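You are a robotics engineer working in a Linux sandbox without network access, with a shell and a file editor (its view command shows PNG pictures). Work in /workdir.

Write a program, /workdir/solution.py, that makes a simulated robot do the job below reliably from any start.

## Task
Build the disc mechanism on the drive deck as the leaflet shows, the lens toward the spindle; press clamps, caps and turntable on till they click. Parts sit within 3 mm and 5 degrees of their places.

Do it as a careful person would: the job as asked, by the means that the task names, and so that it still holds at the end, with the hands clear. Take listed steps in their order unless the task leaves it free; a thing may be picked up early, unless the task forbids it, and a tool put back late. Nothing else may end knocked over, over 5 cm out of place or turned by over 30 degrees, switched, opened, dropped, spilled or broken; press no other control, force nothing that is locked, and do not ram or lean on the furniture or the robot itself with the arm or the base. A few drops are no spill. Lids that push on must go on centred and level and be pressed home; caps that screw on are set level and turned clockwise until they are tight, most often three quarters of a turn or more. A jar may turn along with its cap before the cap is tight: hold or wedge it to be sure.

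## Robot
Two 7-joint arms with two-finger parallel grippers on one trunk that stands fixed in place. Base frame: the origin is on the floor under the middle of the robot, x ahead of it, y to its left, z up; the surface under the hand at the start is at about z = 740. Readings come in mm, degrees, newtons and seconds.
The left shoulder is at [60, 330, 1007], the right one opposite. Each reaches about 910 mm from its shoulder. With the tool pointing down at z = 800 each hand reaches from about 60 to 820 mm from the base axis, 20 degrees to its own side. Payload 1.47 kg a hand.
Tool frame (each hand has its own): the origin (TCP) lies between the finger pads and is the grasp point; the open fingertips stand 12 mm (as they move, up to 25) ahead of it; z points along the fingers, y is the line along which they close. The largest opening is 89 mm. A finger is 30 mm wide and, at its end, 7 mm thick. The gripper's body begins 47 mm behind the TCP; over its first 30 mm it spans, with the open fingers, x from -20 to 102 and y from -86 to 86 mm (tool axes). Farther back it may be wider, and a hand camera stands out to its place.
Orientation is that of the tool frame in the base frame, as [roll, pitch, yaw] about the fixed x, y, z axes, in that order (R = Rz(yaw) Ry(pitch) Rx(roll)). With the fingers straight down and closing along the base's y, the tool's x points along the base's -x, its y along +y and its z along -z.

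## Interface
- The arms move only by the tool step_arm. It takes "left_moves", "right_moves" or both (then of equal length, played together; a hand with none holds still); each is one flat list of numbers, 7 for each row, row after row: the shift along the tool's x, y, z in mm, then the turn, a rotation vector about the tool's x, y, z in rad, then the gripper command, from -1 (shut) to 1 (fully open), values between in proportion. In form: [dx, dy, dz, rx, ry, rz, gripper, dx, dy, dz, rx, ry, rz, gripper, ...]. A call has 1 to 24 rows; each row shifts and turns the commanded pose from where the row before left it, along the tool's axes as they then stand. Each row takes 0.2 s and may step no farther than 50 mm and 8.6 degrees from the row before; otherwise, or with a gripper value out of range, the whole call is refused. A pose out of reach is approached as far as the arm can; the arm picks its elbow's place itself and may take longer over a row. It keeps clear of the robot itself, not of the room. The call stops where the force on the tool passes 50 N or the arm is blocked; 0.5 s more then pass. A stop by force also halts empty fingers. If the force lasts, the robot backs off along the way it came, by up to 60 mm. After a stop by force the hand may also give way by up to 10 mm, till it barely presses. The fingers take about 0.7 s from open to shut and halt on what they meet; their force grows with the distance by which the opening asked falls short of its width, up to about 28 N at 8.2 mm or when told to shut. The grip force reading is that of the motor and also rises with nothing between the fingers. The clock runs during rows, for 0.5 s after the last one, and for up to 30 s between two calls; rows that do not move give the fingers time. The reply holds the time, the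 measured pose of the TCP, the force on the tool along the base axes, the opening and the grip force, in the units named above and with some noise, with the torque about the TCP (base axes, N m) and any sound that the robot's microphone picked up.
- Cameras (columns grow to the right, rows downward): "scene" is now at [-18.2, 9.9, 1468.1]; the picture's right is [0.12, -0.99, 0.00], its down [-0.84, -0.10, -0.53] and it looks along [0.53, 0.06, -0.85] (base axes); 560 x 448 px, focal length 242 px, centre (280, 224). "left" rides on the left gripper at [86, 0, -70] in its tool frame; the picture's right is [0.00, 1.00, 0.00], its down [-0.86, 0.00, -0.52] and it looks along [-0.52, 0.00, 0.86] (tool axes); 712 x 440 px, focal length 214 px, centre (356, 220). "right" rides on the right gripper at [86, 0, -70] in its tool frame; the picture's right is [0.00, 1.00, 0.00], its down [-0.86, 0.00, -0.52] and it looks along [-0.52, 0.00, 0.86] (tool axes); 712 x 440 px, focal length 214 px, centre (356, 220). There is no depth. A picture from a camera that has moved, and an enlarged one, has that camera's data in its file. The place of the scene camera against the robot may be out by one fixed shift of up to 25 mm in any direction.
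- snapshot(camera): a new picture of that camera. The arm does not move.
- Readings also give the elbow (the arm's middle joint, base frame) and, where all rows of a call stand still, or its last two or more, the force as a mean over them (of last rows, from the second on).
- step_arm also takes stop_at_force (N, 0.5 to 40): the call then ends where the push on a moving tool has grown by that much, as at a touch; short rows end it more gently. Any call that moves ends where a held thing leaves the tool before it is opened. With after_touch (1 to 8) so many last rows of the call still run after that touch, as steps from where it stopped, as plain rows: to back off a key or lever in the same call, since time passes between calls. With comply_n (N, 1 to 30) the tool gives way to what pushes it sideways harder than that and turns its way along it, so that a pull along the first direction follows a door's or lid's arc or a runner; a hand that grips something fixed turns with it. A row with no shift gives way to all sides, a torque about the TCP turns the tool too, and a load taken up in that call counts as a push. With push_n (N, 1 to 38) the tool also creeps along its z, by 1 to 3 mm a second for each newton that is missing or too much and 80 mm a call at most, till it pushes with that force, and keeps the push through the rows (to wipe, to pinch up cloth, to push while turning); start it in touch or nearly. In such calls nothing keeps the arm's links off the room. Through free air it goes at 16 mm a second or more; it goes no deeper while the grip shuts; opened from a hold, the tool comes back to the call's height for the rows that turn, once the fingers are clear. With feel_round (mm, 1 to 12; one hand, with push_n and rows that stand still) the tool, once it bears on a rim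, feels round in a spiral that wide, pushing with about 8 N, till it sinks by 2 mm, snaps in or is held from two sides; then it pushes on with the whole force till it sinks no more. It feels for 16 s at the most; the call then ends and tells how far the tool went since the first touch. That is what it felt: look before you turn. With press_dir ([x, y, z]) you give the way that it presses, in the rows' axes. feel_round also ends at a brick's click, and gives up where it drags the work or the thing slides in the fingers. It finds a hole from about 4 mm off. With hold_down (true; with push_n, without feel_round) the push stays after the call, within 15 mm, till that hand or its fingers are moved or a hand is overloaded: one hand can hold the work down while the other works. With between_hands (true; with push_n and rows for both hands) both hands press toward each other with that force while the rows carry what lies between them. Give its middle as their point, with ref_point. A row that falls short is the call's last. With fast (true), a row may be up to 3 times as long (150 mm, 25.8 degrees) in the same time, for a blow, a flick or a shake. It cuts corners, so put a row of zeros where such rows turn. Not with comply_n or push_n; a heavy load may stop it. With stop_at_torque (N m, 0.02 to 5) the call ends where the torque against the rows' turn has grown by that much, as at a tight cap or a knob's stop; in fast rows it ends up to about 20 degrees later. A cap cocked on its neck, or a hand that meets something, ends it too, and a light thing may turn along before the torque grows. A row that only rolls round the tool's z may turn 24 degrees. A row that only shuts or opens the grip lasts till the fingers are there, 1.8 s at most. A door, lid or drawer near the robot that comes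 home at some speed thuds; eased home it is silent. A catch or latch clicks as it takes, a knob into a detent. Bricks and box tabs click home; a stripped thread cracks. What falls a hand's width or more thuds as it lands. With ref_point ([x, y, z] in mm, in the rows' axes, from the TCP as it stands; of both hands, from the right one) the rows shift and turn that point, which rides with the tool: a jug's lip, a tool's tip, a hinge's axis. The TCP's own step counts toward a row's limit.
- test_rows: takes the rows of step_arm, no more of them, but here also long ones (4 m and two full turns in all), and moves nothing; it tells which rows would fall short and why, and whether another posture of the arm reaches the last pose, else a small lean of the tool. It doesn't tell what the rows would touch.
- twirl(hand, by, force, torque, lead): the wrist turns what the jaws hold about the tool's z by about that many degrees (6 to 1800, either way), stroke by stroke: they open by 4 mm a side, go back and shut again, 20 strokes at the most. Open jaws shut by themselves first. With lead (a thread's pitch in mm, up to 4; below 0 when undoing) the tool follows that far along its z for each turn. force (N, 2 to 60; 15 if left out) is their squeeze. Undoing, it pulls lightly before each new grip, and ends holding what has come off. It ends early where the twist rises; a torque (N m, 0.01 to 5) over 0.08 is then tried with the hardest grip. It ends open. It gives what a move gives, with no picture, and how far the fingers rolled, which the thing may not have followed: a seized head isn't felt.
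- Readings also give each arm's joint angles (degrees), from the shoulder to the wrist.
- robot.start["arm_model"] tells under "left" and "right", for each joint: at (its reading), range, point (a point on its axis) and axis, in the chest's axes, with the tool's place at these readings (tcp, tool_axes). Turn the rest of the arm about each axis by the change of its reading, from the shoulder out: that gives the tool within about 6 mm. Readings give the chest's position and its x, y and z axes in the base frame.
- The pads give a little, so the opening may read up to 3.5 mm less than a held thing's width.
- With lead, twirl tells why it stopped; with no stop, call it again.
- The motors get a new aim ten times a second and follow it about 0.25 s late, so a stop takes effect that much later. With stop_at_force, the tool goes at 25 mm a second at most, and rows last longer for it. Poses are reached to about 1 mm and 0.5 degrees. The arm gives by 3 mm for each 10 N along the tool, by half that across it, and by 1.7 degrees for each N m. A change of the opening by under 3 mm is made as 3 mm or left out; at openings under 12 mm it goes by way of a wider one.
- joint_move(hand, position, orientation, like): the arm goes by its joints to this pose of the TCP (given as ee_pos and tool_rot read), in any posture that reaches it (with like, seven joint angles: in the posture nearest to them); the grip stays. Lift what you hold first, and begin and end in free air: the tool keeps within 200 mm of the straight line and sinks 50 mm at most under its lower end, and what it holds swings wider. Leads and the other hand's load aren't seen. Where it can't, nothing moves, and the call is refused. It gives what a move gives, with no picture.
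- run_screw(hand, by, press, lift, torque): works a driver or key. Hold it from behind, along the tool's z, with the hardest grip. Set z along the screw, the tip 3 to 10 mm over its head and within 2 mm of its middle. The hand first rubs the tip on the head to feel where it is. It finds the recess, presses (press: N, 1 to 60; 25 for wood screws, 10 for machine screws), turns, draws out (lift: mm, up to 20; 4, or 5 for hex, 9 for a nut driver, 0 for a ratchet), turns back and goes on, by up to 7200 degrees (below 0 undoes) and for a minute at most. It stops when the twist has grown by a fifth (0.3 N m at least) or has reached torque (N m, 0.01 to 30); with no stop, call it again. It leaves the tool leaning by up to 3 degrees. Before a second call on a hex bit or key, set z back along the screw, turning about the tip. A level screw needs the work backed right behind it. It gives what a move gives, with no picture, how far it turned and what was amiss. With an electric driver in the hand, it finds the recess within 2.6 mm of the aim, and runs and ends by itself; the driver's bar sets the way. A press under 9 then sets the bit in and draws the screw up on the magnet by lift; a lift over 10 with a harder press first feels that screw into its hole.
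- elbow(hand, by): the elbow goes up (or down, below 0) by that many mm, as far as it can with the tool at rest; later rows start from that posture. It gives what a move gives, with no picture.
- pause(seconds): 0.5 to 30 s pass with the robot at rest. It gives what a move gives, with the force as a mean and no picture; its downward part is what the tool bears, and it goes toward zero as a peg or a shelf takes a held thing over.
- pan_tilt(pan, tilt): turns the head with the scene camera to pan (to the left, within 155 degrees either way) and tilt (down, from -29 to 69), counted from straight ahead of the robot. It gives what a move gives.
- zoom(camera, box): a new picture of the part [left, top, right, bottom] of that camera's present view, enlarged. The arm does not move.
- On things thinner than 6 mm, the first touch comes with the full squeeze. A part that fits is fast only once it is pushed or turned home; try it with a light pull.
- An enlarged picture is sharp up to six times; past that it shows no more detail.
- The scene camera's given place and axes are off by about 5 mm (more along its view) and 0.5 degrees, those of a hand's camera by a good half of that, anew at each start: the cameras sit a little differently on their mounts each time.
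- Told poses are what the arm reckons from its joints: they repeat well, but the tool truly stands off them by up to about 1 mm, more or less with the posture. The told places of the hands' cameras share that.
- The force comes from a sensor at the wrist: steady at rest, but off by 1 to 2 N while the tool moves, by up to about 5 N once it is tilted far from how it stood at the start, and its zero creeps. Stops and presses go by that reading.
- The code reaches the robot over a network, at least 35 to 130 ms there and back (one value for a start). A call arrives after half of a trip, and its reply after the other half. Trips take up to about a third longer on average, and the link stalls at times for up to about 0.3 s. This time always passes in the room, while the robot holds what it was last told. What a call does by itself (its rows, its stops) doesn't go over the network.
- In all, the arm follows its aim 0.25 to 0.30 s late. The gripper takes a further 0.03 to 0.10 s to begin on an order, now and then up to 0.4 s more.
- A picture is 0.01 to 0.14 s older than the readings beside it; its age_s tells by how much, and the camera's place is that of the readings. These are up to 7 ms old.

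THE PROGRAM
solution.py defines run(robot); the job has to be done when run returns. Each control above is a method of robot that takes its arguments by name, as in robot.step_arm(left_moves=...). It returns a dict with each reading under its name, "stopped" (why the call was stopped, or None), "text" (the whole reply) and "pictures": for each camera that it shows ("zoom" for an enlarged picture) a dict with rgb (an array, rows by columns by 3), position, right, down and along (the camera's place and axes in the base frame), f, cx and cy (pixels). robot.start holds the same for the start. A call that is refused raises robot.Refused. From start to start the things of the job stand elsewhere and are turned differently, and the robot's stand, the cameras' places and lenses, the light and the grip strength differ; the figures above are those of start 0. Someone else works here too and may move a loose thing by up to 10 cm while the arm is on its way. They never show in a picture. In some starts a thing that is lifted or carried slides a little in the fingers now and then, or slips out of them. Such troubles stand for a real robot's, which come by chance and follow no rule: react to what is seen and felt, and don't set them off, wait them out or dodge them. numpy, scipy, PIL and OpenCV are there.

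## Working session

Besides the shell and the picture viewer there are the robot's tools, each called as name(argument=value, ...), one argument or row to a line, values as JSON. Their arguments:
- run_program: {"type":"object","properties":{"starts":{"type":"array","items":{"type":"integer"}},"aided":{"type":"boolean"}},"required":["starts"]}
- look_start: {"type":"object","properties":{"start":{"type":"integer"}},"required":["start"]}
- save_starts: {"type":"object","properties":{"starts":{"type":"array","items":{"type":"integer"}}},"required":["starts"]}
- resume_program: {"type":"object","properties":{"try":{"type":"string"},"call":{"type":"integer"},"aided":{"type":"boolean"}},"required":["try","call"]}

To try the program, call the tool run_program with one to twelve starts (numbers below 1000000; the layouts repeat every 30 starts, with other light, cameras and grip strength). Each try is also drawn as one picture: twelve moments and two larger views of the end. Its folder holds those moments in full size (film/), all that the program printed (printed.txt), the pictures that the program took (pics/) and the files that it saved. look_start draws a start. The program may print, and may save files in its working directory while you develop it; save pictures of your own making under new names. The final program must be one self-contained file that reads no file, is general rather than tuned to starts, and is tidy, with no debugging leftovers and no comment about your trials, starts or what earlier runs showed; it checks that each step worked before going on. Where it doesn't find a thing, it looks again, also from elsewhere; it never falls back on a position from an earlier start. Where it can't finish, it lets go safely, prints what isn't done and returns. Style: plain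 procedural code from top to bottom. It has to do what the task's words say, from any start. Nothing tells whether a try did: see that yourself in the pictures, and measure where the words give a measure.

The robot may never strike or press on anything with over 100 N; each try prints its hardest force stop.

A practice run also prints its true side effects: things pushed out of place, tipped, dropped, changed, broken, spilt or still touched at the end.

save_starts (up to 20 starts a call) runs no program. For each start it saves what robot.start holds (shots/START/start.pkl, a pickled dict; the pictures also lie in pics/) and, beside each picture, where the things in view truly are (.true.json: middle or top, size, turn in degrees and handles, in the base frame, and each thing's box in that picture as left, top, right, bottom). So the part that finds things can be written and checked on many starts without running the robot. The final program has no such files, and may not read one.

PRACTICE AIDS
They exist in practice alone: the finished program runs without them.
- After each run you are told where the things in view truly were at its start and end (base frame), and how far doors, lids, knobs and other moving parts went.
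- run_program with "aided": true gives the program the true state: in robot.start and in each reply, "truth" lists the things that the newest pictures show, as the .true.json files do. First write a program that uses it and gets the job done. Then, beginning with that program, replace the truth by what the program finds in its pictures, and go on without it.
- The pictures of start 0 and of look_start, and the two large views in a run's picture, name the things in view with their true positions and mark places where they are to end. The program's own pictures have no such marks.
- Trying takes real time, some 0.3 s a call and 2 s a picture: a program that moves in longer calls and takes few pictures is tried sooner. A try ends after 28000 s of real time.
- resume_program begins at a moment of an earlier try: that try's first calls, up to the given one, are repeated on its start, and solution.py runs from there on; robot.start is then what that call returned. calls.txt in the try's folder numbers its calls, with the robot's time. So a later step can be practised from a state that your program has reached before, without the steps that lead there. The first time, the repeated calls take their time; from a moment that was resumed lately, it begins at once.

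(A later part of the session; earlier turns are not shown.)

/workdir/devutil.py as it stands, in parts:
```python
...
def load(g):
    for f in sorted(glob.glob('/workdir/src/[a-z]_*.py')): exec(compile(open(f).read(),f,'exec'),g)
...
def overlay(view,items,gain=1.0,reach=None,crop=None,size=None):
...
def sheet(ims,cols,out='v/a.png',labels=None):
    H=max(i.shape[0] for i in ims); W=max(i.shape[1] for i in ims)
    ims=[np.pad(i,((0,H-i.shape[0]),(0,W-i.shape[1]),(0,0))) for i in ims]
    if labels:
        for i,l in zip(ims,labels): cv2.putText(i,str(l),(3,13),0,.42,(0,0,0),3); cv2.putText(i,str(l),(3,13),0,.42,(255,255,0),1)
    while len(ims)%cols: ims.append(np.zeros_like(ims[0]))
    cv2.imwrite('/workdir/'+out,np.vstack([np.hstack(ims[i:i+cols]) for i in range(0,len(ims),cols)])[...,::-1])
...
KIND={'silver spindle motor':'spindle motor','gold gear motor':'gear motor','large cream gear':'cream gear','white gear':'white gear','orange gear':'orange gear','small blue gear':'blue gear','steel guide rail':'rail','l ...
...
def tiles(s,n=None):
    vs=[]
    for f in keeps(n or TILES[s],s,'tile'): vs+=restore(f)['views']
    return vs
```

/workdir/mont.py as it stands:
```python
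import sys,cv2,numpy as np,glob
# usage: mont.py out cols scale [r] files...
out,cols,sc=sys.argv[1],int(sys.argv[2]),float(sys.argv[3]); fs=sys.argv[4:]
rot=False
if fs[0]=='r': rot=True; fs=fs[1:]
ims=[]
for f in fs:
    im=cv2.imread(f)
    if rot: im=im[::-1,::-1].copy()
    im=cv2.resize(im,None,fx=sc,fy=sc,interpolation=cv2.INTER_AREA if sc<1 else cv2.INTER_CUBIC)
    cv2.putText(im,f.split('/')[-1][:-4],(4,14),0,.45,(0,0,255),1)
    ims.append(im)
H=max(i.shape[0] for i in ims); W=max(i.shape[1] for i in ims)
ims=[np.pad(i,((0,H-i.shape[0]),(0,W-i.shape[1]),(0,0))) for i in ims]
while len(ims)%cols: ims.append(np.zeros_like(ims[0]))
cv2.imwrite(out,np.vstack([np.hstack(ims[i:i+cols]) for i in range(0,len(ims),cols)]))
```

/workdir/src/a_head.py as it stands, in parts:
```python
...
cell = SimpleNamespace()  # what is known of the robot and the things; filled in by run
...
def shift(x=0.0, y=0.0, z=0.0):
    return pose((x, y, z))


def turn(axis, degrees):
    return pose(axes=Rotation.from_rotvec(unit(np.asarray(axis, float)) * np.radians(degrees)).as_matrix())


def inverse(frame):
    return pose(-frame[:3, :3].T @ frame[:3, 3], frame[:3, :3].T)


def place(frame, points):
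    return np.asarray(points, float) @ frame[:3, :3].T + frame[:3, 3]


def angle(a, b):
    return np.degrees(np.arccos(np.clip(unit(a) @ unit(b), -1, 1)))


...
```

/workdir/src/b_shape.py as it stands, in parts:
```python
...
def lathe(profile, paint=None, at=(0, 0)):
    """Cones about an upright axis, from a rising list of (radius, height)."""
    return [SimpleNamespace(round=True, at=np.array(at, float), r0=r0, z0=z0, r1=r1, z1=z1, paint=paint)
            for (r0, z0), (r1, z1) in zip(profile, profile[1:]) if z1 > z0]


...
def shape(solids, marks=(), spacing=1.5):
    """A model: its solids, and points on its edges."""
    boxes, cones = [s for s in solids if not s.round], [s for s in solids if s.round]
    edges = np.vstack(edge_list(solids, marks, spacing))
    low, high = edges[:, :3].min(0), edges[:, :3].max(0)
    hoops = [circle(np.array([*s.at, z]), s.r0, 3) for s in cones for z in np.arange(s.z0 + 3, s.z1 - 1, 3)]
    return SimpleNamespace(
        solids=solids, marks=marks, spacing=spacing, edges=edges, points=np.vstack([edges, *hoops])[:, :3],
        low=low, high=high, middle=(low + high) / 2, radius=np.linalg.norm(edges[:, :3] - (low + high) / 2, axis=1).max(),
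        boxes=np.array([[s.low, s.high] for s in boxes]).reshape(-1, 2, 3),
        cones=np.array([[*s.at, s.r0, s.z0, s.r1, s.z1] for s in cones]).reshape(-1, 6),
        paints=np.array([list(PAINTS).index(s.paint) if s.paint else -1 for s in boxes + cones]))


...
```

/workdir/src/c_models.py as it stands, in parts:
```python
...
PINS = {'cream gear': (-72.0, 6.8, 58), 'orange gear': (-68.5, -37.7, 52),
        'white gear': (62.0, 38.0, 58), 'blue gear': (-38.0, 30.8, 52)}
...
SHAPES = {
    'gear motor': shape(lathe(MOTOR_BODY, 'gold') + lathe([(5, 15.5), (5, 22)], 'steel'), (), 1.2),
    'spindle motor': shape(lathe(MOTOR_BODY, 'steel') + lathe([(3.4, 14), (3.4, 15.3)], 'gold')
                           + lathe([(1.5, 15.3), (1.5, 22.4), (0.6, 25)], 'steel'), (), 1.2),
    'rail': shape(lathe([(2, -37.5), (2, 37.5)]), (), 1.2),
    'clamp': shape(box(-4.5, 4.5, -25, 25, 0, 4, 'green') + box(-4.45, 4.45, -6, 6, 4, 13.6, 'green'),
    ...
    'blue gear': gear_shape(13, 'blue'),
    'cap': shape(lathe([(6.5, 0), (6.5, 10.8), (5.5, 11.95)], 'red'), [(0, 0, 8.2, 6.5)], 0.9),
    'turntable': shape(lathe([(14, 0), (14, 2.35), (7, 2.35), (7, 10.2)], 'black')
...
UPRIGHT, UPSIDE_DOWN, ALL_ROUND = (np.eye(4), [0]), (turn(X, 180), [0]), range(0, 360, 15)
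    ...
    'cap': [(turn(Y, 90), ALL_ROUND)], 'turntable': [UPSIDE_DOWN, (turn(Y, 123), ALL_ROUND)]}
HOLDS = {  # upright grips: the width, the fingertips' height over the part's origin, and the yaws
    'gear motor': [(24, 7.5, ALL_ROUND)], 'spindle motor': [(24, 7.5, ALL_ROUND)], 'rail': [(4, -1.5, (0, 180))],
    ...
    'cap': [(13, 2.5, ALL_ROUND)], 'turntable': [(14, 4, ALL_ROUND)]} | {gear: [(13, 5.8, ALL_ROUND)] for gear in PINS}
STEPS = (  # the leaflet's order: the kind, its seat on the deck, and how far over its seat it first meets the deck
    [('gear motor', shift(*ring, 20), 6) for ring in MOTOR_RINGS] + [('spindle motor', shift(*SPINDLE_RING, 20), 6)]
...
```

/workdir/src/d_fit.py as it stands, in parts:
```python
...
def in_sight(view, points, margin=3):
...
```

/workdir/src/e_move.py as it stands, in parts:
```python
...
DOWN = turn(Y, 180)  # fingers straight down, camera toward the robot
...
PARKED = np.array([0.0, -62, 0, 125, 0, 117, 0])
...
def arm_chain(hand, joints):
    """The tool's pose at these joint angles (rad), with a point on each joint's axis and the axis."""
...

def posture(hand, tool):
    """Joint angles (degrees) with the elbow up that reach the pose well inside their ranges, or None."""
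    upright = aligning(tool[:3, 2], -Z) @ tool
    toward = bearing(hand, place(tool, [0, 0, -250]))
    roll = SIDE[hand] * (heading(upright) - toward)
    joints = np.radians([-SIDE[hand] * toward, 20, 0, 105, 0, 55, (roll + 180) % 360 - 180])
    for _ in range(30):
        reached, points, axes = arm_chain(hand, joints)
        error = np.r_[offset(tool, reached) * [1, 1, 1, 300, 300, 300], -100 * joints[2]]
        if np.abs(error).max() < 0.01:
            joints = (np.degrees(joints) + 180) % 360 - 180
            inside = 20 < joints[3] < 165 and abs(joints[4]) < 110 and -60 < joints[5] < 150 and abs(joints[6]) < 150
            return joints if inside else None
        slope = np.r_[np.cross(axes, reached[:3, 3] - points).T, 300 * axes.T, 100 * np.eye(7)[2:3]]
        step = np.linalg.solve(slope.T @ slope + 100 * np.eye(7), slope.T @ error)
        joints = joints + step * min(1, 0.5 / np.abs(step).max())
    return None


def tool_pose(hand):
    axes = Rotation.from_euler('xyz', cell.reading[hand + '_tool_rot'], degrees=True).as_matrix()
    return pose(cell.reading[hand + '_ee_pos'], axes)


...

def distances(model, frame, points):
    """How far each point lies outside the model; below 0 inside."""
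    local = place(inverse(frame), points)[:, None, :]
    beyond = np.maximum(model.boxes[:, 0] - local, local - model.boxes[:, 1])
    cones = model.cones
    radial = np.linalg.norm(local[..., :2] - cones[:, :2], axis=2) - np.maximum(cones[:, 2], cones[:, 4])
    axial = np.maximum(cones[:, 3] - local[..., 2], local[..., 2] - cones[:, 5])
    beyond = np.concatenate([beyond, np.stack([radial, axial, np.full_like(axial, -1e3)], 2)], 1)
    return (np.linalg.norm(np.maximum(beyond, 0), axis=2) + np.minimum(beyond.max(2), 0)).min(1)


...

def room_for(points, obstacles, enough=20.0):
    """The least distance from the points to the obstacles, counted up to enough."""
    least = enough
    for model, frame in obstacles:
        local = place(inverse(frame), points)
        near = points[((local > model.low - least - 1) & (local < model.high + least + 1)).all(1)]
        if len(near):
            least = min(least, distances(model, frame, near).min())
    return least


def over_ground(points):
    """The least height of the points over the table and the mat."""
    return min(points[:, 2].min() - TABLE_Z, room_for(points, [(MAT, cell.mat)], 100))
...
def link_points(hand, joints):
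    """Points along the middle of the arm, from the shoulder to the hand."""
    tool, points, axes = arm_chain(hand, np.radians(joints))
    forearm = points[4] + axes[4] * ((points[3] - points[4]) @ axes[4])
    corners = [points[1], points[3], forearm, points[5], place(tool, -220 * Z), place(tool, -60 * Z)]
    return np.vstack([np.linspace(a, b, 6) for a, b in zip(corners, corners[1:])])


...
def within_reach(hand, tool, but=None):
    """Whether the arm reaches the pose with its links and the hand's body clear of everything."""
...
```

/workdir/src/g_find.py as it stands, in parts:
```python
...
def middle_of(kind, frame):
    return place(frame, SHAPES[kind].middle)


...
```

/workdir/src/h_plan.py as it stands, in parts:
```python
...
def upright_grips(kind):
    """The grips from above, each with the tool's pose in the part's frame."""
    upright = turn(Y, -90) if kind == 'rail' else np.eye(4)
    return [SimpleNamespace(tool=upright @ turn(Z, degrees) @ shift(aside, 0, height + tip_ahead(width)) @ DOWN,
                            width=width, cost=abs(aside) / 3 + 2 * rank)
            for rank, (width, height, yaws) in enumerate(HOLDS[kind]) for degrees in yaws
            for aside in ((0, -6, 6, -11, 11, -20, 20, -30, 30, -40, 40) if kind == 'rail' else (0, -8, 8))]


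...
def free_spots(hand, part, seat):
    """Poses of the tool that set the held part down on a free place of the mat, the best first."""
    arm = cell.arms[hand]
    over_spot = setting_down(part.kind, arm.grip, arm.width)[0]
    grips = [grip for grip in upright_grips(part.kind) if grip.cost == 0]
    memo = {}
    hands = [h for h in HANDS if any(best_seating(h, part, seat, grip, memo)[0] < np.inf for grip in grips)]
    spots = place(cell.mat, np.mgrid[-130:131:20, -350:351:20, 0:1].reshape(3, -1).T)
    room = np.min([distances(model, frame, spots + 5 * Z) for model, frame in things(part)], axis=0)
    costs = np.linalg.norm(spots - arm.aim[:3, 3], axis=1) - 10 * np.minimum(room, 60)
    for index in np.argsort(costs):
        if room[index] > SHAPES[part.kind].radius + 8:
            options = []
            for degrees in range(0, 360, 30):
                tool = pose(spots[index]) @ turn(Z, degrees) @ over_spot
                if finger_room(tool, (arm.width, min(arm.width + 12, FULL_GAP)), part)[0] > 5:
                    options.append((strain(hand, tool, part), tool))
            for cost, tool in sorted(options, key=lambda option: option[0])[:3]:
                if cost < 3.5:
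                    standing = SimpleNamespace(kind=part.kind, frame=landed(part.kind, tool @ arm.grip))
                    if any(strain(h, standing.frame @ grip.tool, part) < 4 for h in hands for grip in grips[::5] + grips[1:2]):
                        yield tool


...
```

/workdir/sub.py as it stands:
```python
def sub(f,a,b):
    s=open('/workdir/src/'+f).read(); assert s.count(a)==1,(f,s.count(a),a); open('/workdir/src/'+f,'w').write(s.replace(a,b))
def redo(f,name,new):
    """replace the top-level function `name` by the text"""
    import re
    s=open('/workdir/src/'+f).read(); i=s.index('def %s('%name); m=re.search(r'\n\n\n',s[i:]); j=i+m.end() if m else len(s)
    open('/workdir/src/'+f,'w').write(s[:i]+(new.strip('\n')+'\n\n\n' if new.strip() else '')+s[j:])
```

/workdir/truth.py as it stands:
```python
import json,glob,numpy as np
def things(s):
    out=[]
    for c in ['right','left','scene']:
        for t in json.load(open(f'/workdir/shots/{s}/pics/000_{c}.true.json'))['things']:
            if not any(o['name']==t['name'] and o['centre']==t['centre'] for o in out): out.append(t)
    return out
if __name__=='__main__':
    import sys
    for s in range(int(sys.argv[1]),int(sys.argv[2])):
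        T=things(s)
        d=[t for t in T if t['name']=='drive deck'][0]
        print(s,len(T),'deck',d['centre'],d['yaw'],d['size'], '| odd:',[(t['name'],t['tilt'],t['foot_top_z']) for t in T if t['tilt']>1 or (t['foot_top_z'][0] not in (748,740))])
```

```bash
cd /workdir && export OMP_NUM_THREADS=1 OPENBLAS_NUM_THREADS=1; python3 - <<'E'
from sub import *
s=open('src/c_models.py').read()
old=s[s.index("HOLDS = {"):s.index("STEPS = (")]
sub('c_models.py',old,'''HOLDS = {  # upright grips, the best first: the width, the fingertips' height over the part's origin, and the yaws
    'gear motor': [(24, 7.5, ALL_ROUND), (24, 10, ALL_ROUND)], 'spindle motor': [(24, 7.5, ALL_ROUND), (24, 10, ALL_ROUND)],
    'rail': [(4, -1.5, (0, 180))], 'clamp': [(9, 5.5, (90, 270)), (9, 9.5, (90, 270))],
    'pickup': [(30, 13, (0, 180)), (28, 9.5, (90, 270))], 'cap': [(13, 2.5, ALL_ROUND), (13, 8.6, ALL_ROUND)],
    'turntable': [(14, 4, ALL_ROUND), (14, 8.8, ALL_ROUND)]} | {gear: [(13, 6, ALL_ROUND), (13, 9.5, ALL_ROUND)] for gear in PINS}
''')
sub('h_plan.py',"else (0, -8, 8))]","else (0, -7, 7, -11.5, 11.5))]")
sub('h_plan.py',"cost=abs(aside) / 3 + 2 * rank)","cost=abs(aside) / 3 + 5 * rank)")
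redo('e_move.py','distances','''
def distances(model, local, within=np.inf):
    """How far each point, given in the model's frame, lies outside it (below 0 inside), counted up to within."""
    near = ((model.bounds[:, 0] < local.max(0) + within) & (model.bounds[:, 1] > local.min(0) - within)).all(1)
    boxes, cones, local = model.boxes[near[:len(model.boxes)]], model.cones[near[len(model.boxes):]], local[:, None, :]
    beyond = np.maximum(boxes[:, 0] - local, local - boxes[:, 1])
    radial = np.linalg.norm(local[..., :2] - cones[:, :2], axis=2) - np.maximum(cones[:, 2], cones[:, 4])
    axial = np.maximum(cones[:, 3] - local[..., 2], local[..., 2] - cones[:, 5])
    beyond = np.concatenate([beyond, np.stack([radial, axial, np.full_like(axial, -1e3)], 2)], 1)
    return (np.linalg.norm(np.maximum(beyond, 0), axis=2) + np.minimum(beyond.max(2), 0)).min(1, initial=within)
''')
redo('e_move.py','room_for','''
def room_for(points, obstacles, enough=20.0):
    """The least distance from the points to the obstacles, counted up to enough."""
    least, low, high = enough, points.min(0), points.max(0)
    for model, frame in obstacles:
        middle = place(frame, model.middle)
        if np.maximum(low - middle, middle - high).max() < model.radius + least:
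            local = place(inverse(frame), points)
            near = local[((local > model.low - least - 1) & (local < model.high + least + 1)).all(1)]
            if len(near):
                least = min(least, distances(model, near, max(least, 0)).min())
    return least
''')
sub('h_plan.py',"distances(model, frame, spots + 5 * Z)","distances(model, place(inverse(frame), spots + 5 * Z))")
sub('b_shape.py',"""    return [SimpleNamespace(round=True, at=np.array(at, float), r0=r0, z0=z0, r1=r1, z1=z1, paint=paint)
""","""    return [SimpleNamespace(round=True, at=np.array(at, float), r0=r0, z0=z0, r1=r1, z1=z1, paint=paint,
                            low=np.r_[np.subtract(at, max(r0, r1)), z0], high=np.r_[np.add(at, max(r0, r1)), z1])
""")
sub('b_shape.py',"""        boxes=np.array([[s.low, s.high] for s in boxes]).reshape(-1, 2, 3),
""","""        bounds=np.array([[s.low, s.high] for s in boxes + cones]),
        boxes=np.array([[s.low, s.high] for s in boxes]).reshape(-1, 2, 3),
""")
E
python3 -m cProfile -s tottime t4.py 7 | head -22 | cut -c1-150
cat > t14.py <<'E'
"""t14.py S INDEX..: survey pose of parts vs truth, and picture"""
from devutil import *
ims=[];L=[]
for a in sys.argv[1:]:
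    s,i=map(int,a.split(':')); vs=tiles(s); cell.parts=pickle.load(open('v/parts%d.pkl'%s,'rb')); p=cell.parts[i]
    m=middle_of(p.kind,p.frame); t=min(true_things(s),key=lambda t:np.linalg.norm(t['centre']-m))
    print(a,p.kind,m.round(),place(inverse(cell.mat),m).round(),round(angle(p.frame[:3,2],Z)),t['centre'],t['tilt'])
    v=max(vs,key=lambda v:in_sight(v,m+40*np.array([X,-X,Y,-Y])).sum()-.001*np.linalg.norm(v.camera[:3,3]-m))
    ims.append(overlay(v,[(SHAPES[p.kind],p.frame)],1.2,None,3,380)); L.append(a)
sheet(ims,4,labels=L)
E
python3 t14.py 10:3 10:4 10:5 10:6 11:1 13:5 13:6 18:12
```

```text
7 20s gear r7; gear r7; spin r7; rail r5; rail r5; clam r23 t30 d0.0>(169) r5; clam r24 t30 d0.0>(13) r5; pick r5; crea l5; oran l6; whit l4; blue r7;
         11315948 function calls (11298161 primitive calls) in 20.091 seconds

   Ordered by: internal time

   ncalls  tottime  percall  cumtime  percall filename:lineno(function)
   489255    6.559    0.000    6.559    0.000 {method 'reduce' of 'numpy.ufunc' objects}
    17710    1.682    0.000   10.744    0.001 e_move.py:175(room_for)
   404736    1.606    0.000    1.686    0.000 a_head.py:47(place)
   206760    1.208    0.000    1.208    0.000 {Rodrigues}
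    26301    1.159    0.000    3.242    0.000 e_move.py:15(arm_chain)
    17167    0.879    0.000    4.577    0.000 e_move.py:157(distances)
    65335    0.529    0.000    0.743    0.000 _index_tricks_impl.py:344(__getitem__)
     3783    0.463    0.000    6.281    0.002 e_move.py:33(posture)
   345080    0.458    0.000    0.631    0.000 _twodim_base_impl.py:176(eye)
   306926    0.337    0.000    0.891    0.000 a_head.py:29(pose)
    26020    0.329    0.000    1.075    0.000 numeric.py:1556(cross)
    83784    0.296    0.000    0.884    0.000 _linalg.py:2623(norm)
    33436    0.280    0.000    0.603    0.000 a_head.py:39(turn)
   157896    0.263    0.000    0.410    0.000 numeric.py:1420(normalize_axis_tuple)
    78948    0.188    0.000    0.679    0.000 numeric.py:1482(moveaxis)
    18882    0.167    0.000    0.291    0.000 function_base.py:26(linspace)
10:3 rail [650. -34. 742.] [170.  21.  -6.] 90 [653.0, -34.0, 742.0] 0
10:4 rail [ 343. -391.  750.] [ -94. -369.    2.] 90 [344.0, -391.0, 750.0] 0
10:5 clamp [309. -78. 751.] [-164.  -62.    3.] 71 [310.0, -78.0, 751.0] 69
10:6 clamp [ 285. -232.  744.] [-170. -217.   -4.] 90 [285.0, -232.0, 744.0] 90
11:1 gear motor [ 465. -164.  759.] [-111. -100.   11.] 0 [465.0, -164.0, 759.0] 0
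13:5 clamp [ 262. -404.  752.] [-145. -337.    5.] 90 [262.0, -403.0, 752.0] 90
13:6 clamp [ 303. -158.  748.] [-168.  -89.    0.] 121 [303.0, -157.0, 749.0] 122
18:12 cap [786. 213. 754.] [135. 297.   6.] 180 [787.0, 211.0, 754.0] 0
```

View /workdir/v/a.png

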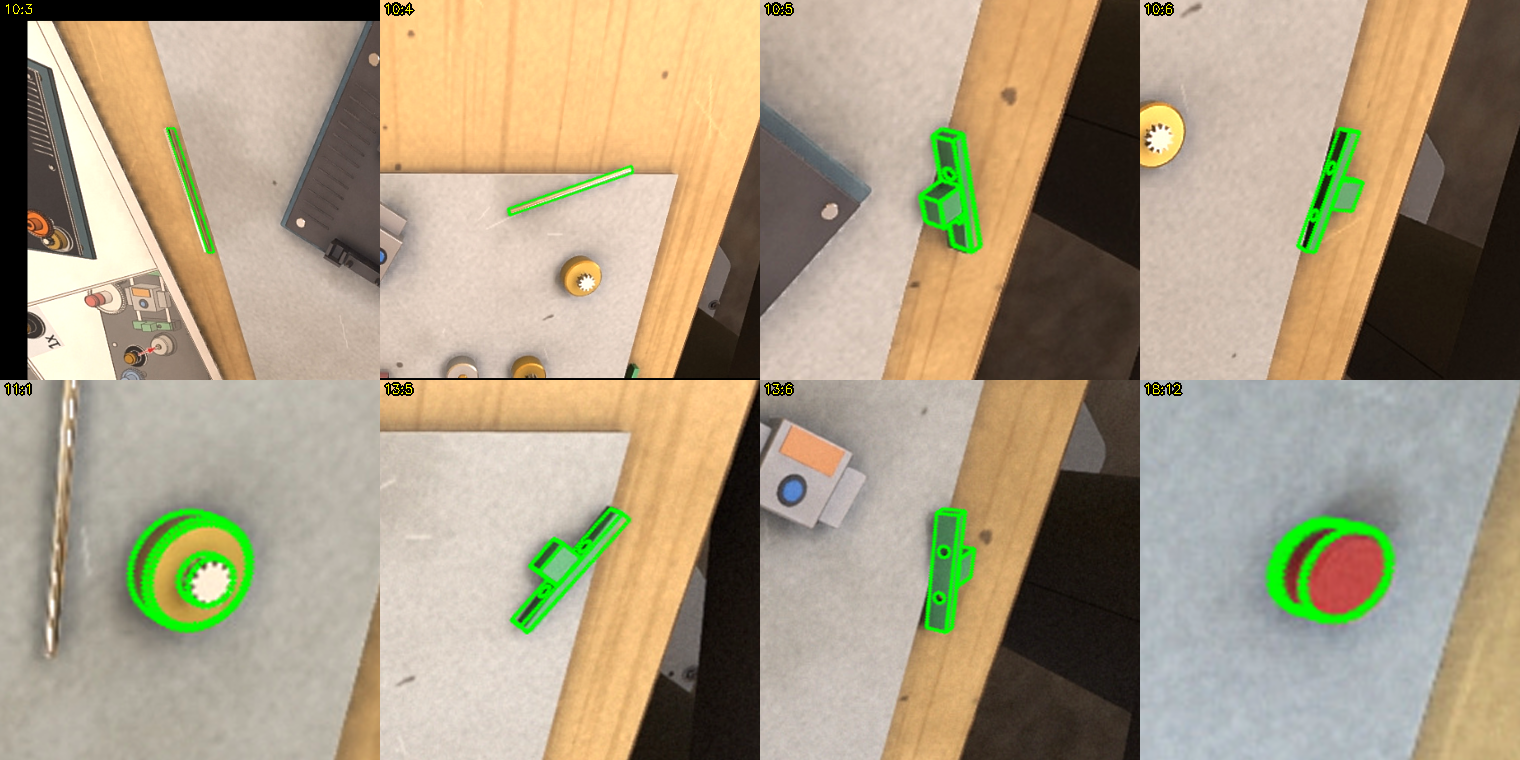

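```bash
cd /workdir && export OMP_NUM_THREADS=1 OPENBLAS_NUM_THREADS=1; python3 - <<'E'
from sub import *
sub('e_move.py',"20 < joints[3] < 165","20 < joints[3] < 176")
sub('e_move.py',"-60 < joints[5] < 150 and abs(joints[6]) < 150","-80 < joints[5] < 150 and abs(joints[6]) < 163")
sub('c_models.py',"[(0, 0, 8.2, 6.5)]","[(0, 0, 8.2, 6.5), (0, 0, 0, 2.2)]")
E
cat > t10.py <<'E'
from devutil import *
vs=tiles(13); cell.parts=[]
for z in (765,830,880):
  for r in (170,185,200,215,230,260):
    tool=shift(60+r,-330,z)@turn(Z,180)@DOWN
    j=posture('right',tool)
    if j is None: print(z,r,None); continue
    L=link_points('right',j); low=L[14:-5][L[14:-5,2]<1130]
    print(z,r,j.round(),np.linalg.norm(low[:,:2]-L[0,:2],axis=1).min().round(),within_reach('right',tool))
print(L[[0,5,11,17,23,29]].round())
m=1e9
for s in range(20):
    T=[t for t in true_things(s) if t['name'] in KIND]
    print(s,sorted((round(min(np.hypot(t['centre'][0]-60,t['centre'][1]-y) for y in (330,-330))),KIND[t['name']]) for t in T)[::14],end=' ')
E
python3 t10.py
```

```text
765 170 None
765 185 None
765 200 None
765 215 None
765 230 None
765 260 [ -0. -12.  -0. 171.  -0.  21.  -0.] 160.0 False
830 170 None
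830 185 None
830 200 None
830 215 None
830 230 [ -0. -38.  -0. 174.  -0.  44.  -0.] 107.0 False
830 260 [ -0. -29.  -0. 169.  -0.  40.  -0.] 140.0 False
880 170 None
880 185 [ -0. -63.   0. 176.  -0.  67.  -0.] 109.0 False
880 200 [ -0. -57.   0. 174.  -0.  63.  -0.] 124.0 False
880 215 [ -0. -51.   0. 171.  -0.  60.  -0.] 139.0 False
880 230 [ -0. -46.  -0. 169.  -0.  57.  -0.] 154.0 False
880 260 [ -0. -37.  -0. 164.  -0.  53.  -0.] 184.0 False
[[  60. -330. 1007.]
 [ -76. -330. 1272.]
 [ -29. -330. 1334.]
 [ 244. -330. 1127.]
 [ 320. -330. 1100.]
 [ 320. -330.  940.]]
0 [(230, 'turntable'), (562, 'rail')] 1 [(298, 'orange gear'), (703, 'rail')] 2 [(259, 'blue gear'), (599, 'rail')] 3 [(226, 'cap'), (632, 'rail')] 4 [(255, 'cap'), (580, 'rail')] 5 [(333, 'clamp'), (635, 'blue gear')] 6 [(241, 'gear motor'), (478, 'rail')] 7 [(263, 'turntable'), (586, 'rail')] 8 [(210, 'cap'), (486, 'cap')] 9 [(227, 'gear motor'), (543, 'turntable')] 10 [(245, 'clamp'), (663, 'rail')] 11 [(387, 'pickup'), (617, 'white gear')] 12 [(198, 'orange gear'), (518, 'rail')] 13 [(215, 'clamp'), (634, 'turntable')] 14 [(332, 'white gear'), (593, 'orange gear')] 15 [(234, 'white gear'), (667, 'rail')] 16 [(234, 'white gear'), (605, 'rail')] 17 [(376, 'white gear'), (636, 'rail')] 18 [(349, 'gear motor'), (737, 'cap')] 19 [(293, 'clamp'), (569, 'blue gear')] 
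```

```bash
cd /workdir && export OMP_NUM_THREADS=1 OPENBLAS_NUM_THREADS=1; cat > t10.py <<'E'
from devutil import *
vs=tiles(13); cell.parts=[]
for s in range(20):
    for t in true_things(s):
        d=sorted(round(np.hypot(t['centre'][0]-60,t['centre'][1]-y)) for y in (330,-330))
        if t['name'] in KIND and d[0]<300: print(s,KIND[t['name']],[int(c) for c in t['centre'][:2]],t['tilt'],d,end='; ')
print()
for r in (700,730,760,780,800):
    j=posture('right',shift(60+r,-330,775)@turn(Z,180)@DOWN); print(r,None if j is None else j.round())
print(link_points('right',PARKED)[[0,5,11,17,23,29]].round(), arm_chain('right',np.radians(PARKED))[0].round(2))
E
python3 t10.py; python3 mont.py v/a.png 2 1 runs/017_start3/film/*.png 2>/dev/null; ls runs/017_start3/film
```

```text
0 pickup [320, -266] 0 [268, 650]; 0 turntable [290, 327] 24 [230, 696]; 1 orange gear [355, 291] 0 [298, 688]; 2 orange gear [338, 370] 0 [281, 753]; 2 blue gear [311, 265] 0 [259, 646]; 3 cap [281, 281] 0 [226, 650]; 4 cap [312, 371] 0 [255, 745]; 4 turntable [318, 332] 0 [258, 710]; 6 gear motor [291, -262] 0 [241, 635]; 6 white gear [300, 359] 0 [242, 730]; 6 blue gear [315, 434] 0 [275, 805]; 6 cap [333, 247] 0 [285, 638]; 6 clamp [271, -133] 90 [289, 509]; 7 turntable [322, 351] 0 [263, 730]; 8 spindle motor [289, -298] 0 [231, 668]; 8 gear motor [264, -253] 0 [218, 618]; 8 orange gear [337, 336] 0 [277, 721]; 8 cap [247, 235] 180 [210, 595]; 8 turntable [295, 444] 0 [261, 809]; 9 gear motor [287, -333] 0 [227, 701]; 10 gear motor [335, -339] 0 [275, 723]; 10 rail [344, -391] 0 [290, 775]; 10 clamp [285, -232] 90 [245, 605]; 12 orange gear [257, 312] 0 [198, 672]; 12 blue gear [345, 395] 0 [292, 779]; 12 cap [265, 221] 0 [232, 588]; 12 clamp [306, -191] 90 [283, 576]; 12 clamp [326, -333] 90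 [266, 714]; 13 clamp [262, -403] 90 [215, 760]; 13 clamp [303, -157] 122 [298, 544]; 15 white gear [292, 299] 0 [234, 670]; 15 turntable [316, 184] 0 [295, 574]; 16 white gear [284, 261] 0 [234, 632]; 16 blue gear [343, 346] 0 [283, 733]; 16 cap [338, 301] 0 [280, 690]; 19 clamp [351, -365] 90 [293, 753]; 
700 [ 0. 61.  0. 55.  0. 64. -0.]
730 None
760 None
780 None
800 None
[[  60. -330. 1007.]
 [-174. -330. 1191.]
 [-209. -330. 1260.]
 [  96. -330. 1415.]
 [ 172. -330. 1389.]
 [ 172. -330. 1229.]] [[ 1.00000e+00 -0.00000e+00  0.00000e+00  1.71930e+02]
 [-0.00000e+00 -1.00000e+00  0.00000e+00 -3.29960e+02]
 [ 0.00000e+00 -0.00000e+00 -1.00000e+00  1.16867e+03]
 [ 0.00000e+00  0.00000e+00  0.00000e+00  1.00000e+00]]
00_0s.png
01_35s.png
02_82s.png
03_155s.png
04_218s.png
05_305s.png
06_466s.png
07_640s.png
08_788s.png
09_923s.png
10_1137s.png
11_1287s.png
```

```bash
cd /workdir && export OMP_NUM_THREADS=1 OPENBLAS_NUM_THREADS=1; cat > t10.py <<'E'
from devutil import *
import inspect
src=open('src/e_move.py').read(); i=src.index('def posture'); exec(src[i:src.index('def tool_pose')].replace('def posture(hand, tool)','def post2(hand, tool, sw)').replace('-100 * joints[2]','100 * (np.radians(sw) - joints[2])').replace('< 176','< 200'))
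vs=tiles(13); cell.parts=[]
np.set_printoptions(suppress=True,linewidth=200)
for z in (770,850):
 for r in (200,250):
  for sw in (-70,-50,-35,-20,20,35,50,70,90):
    tool=shift(60+r,-330,z)@turn(Z,180)@DOWN
    j=post2('right',tool,sw)
    if j is None: print(z,r,sw,None); continue
    L=link_points('right',j); low=L[14:-5][L[14:-5,2]<1130]
    if sw>0: print(z,r,j.round(),np.linalg.norm(low[:,:2]-L[0,:2],axis=1).min().round(),L[[11,17]].round().tolist())
E
python3 t10.py
```

```text
770 200 -35 None
770 200 -20 None
770 200 20 None
770 200 35 None
770 200 [-30. -36.  50. 180.  50.  36. -30.] 101.0 [[19.0, -191.0, 1293.0], [194.0, -292.0, 1017.0]]
770 200 [-45. -51.  70. 177.  68.  52. -42.] 134.0 [[1.0, -101.0, 1228.0], [203.0, -280.0, 1017.0]]
770 200 [ -54. -103.   90.  176.   91.  103.  -50.] 153.0 [[-5.0, -18.0, 938.0], [211.0, -272.0, 1017.0]]
770 250 [-16. -16.  20. 173.  14.  23.  -9.] 149.0 [[102.0, -296.0, 1332.0], [235.0, -318.0, 1017.0]]
770 250 [-27. -18.  35. 172.  25.  25. -17.] 153.0 [[101.0, -267.0, 1328.0], [237.0, -308.0, 1017.0]]
770 250 [-39. -21.  50. 171.  37.  27. -25.] 159.0 [[98.0, -233.0, 1321.0], [241.0, -299.0, 1017.0]]
770 250 [-55. -31.  70. 169.  55.  36. -37.] 157.0 [[89.0, -160.0, 1293.0], [250.0, -284.0, 1017.0]]
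770 250 [ -69. -119.   90.  166.   98.  118.  -53.] 199.0 [[81.0, -30.0, 854.0], [264.0, -270.0, 1017.0]]
850 200 -70 None
850 200 [-15. -55.  20. 177.  19.  58. -14.] 128.0 [[-96.0, -241.0, 1277.0], [186.0, -312.0, 1097.0]]
850 200 [-28. -60.  35. 176.  34.  64. -25.] 95.0 [[-87.0, -168.0, 1249.0], [191.0, -298.0, 1097.0]]
850 200 [-43. -71.  50. 174.  49.  75. -38.] 123.0 [[-63.0, -82.0, 1183.0], [200.0, -284.0, 1097.0]]
850 200 70 None
850 200 90 None
850 250 -70 None
850 250 [-17. -37.  20. 169.  16.  48. -12.] 176.0 [[-14.0, -261.0, 1325.0], [236.0, -314.0, 1097.0]]
850 250 [-31. -41.  35. 168.  29.  52. -22.] 182.0 [[-11.0, -203.0, 1309.0], [239.0, -302.0, 1097.0]]
850 250 [-45. -50.  50. 166.  43.  60. -33.] 191.0 [[-2.0, -129.0, 1270.0], [246.0, -289.0, 1097.0]]
850 250 70 None
850 250 90 None
```

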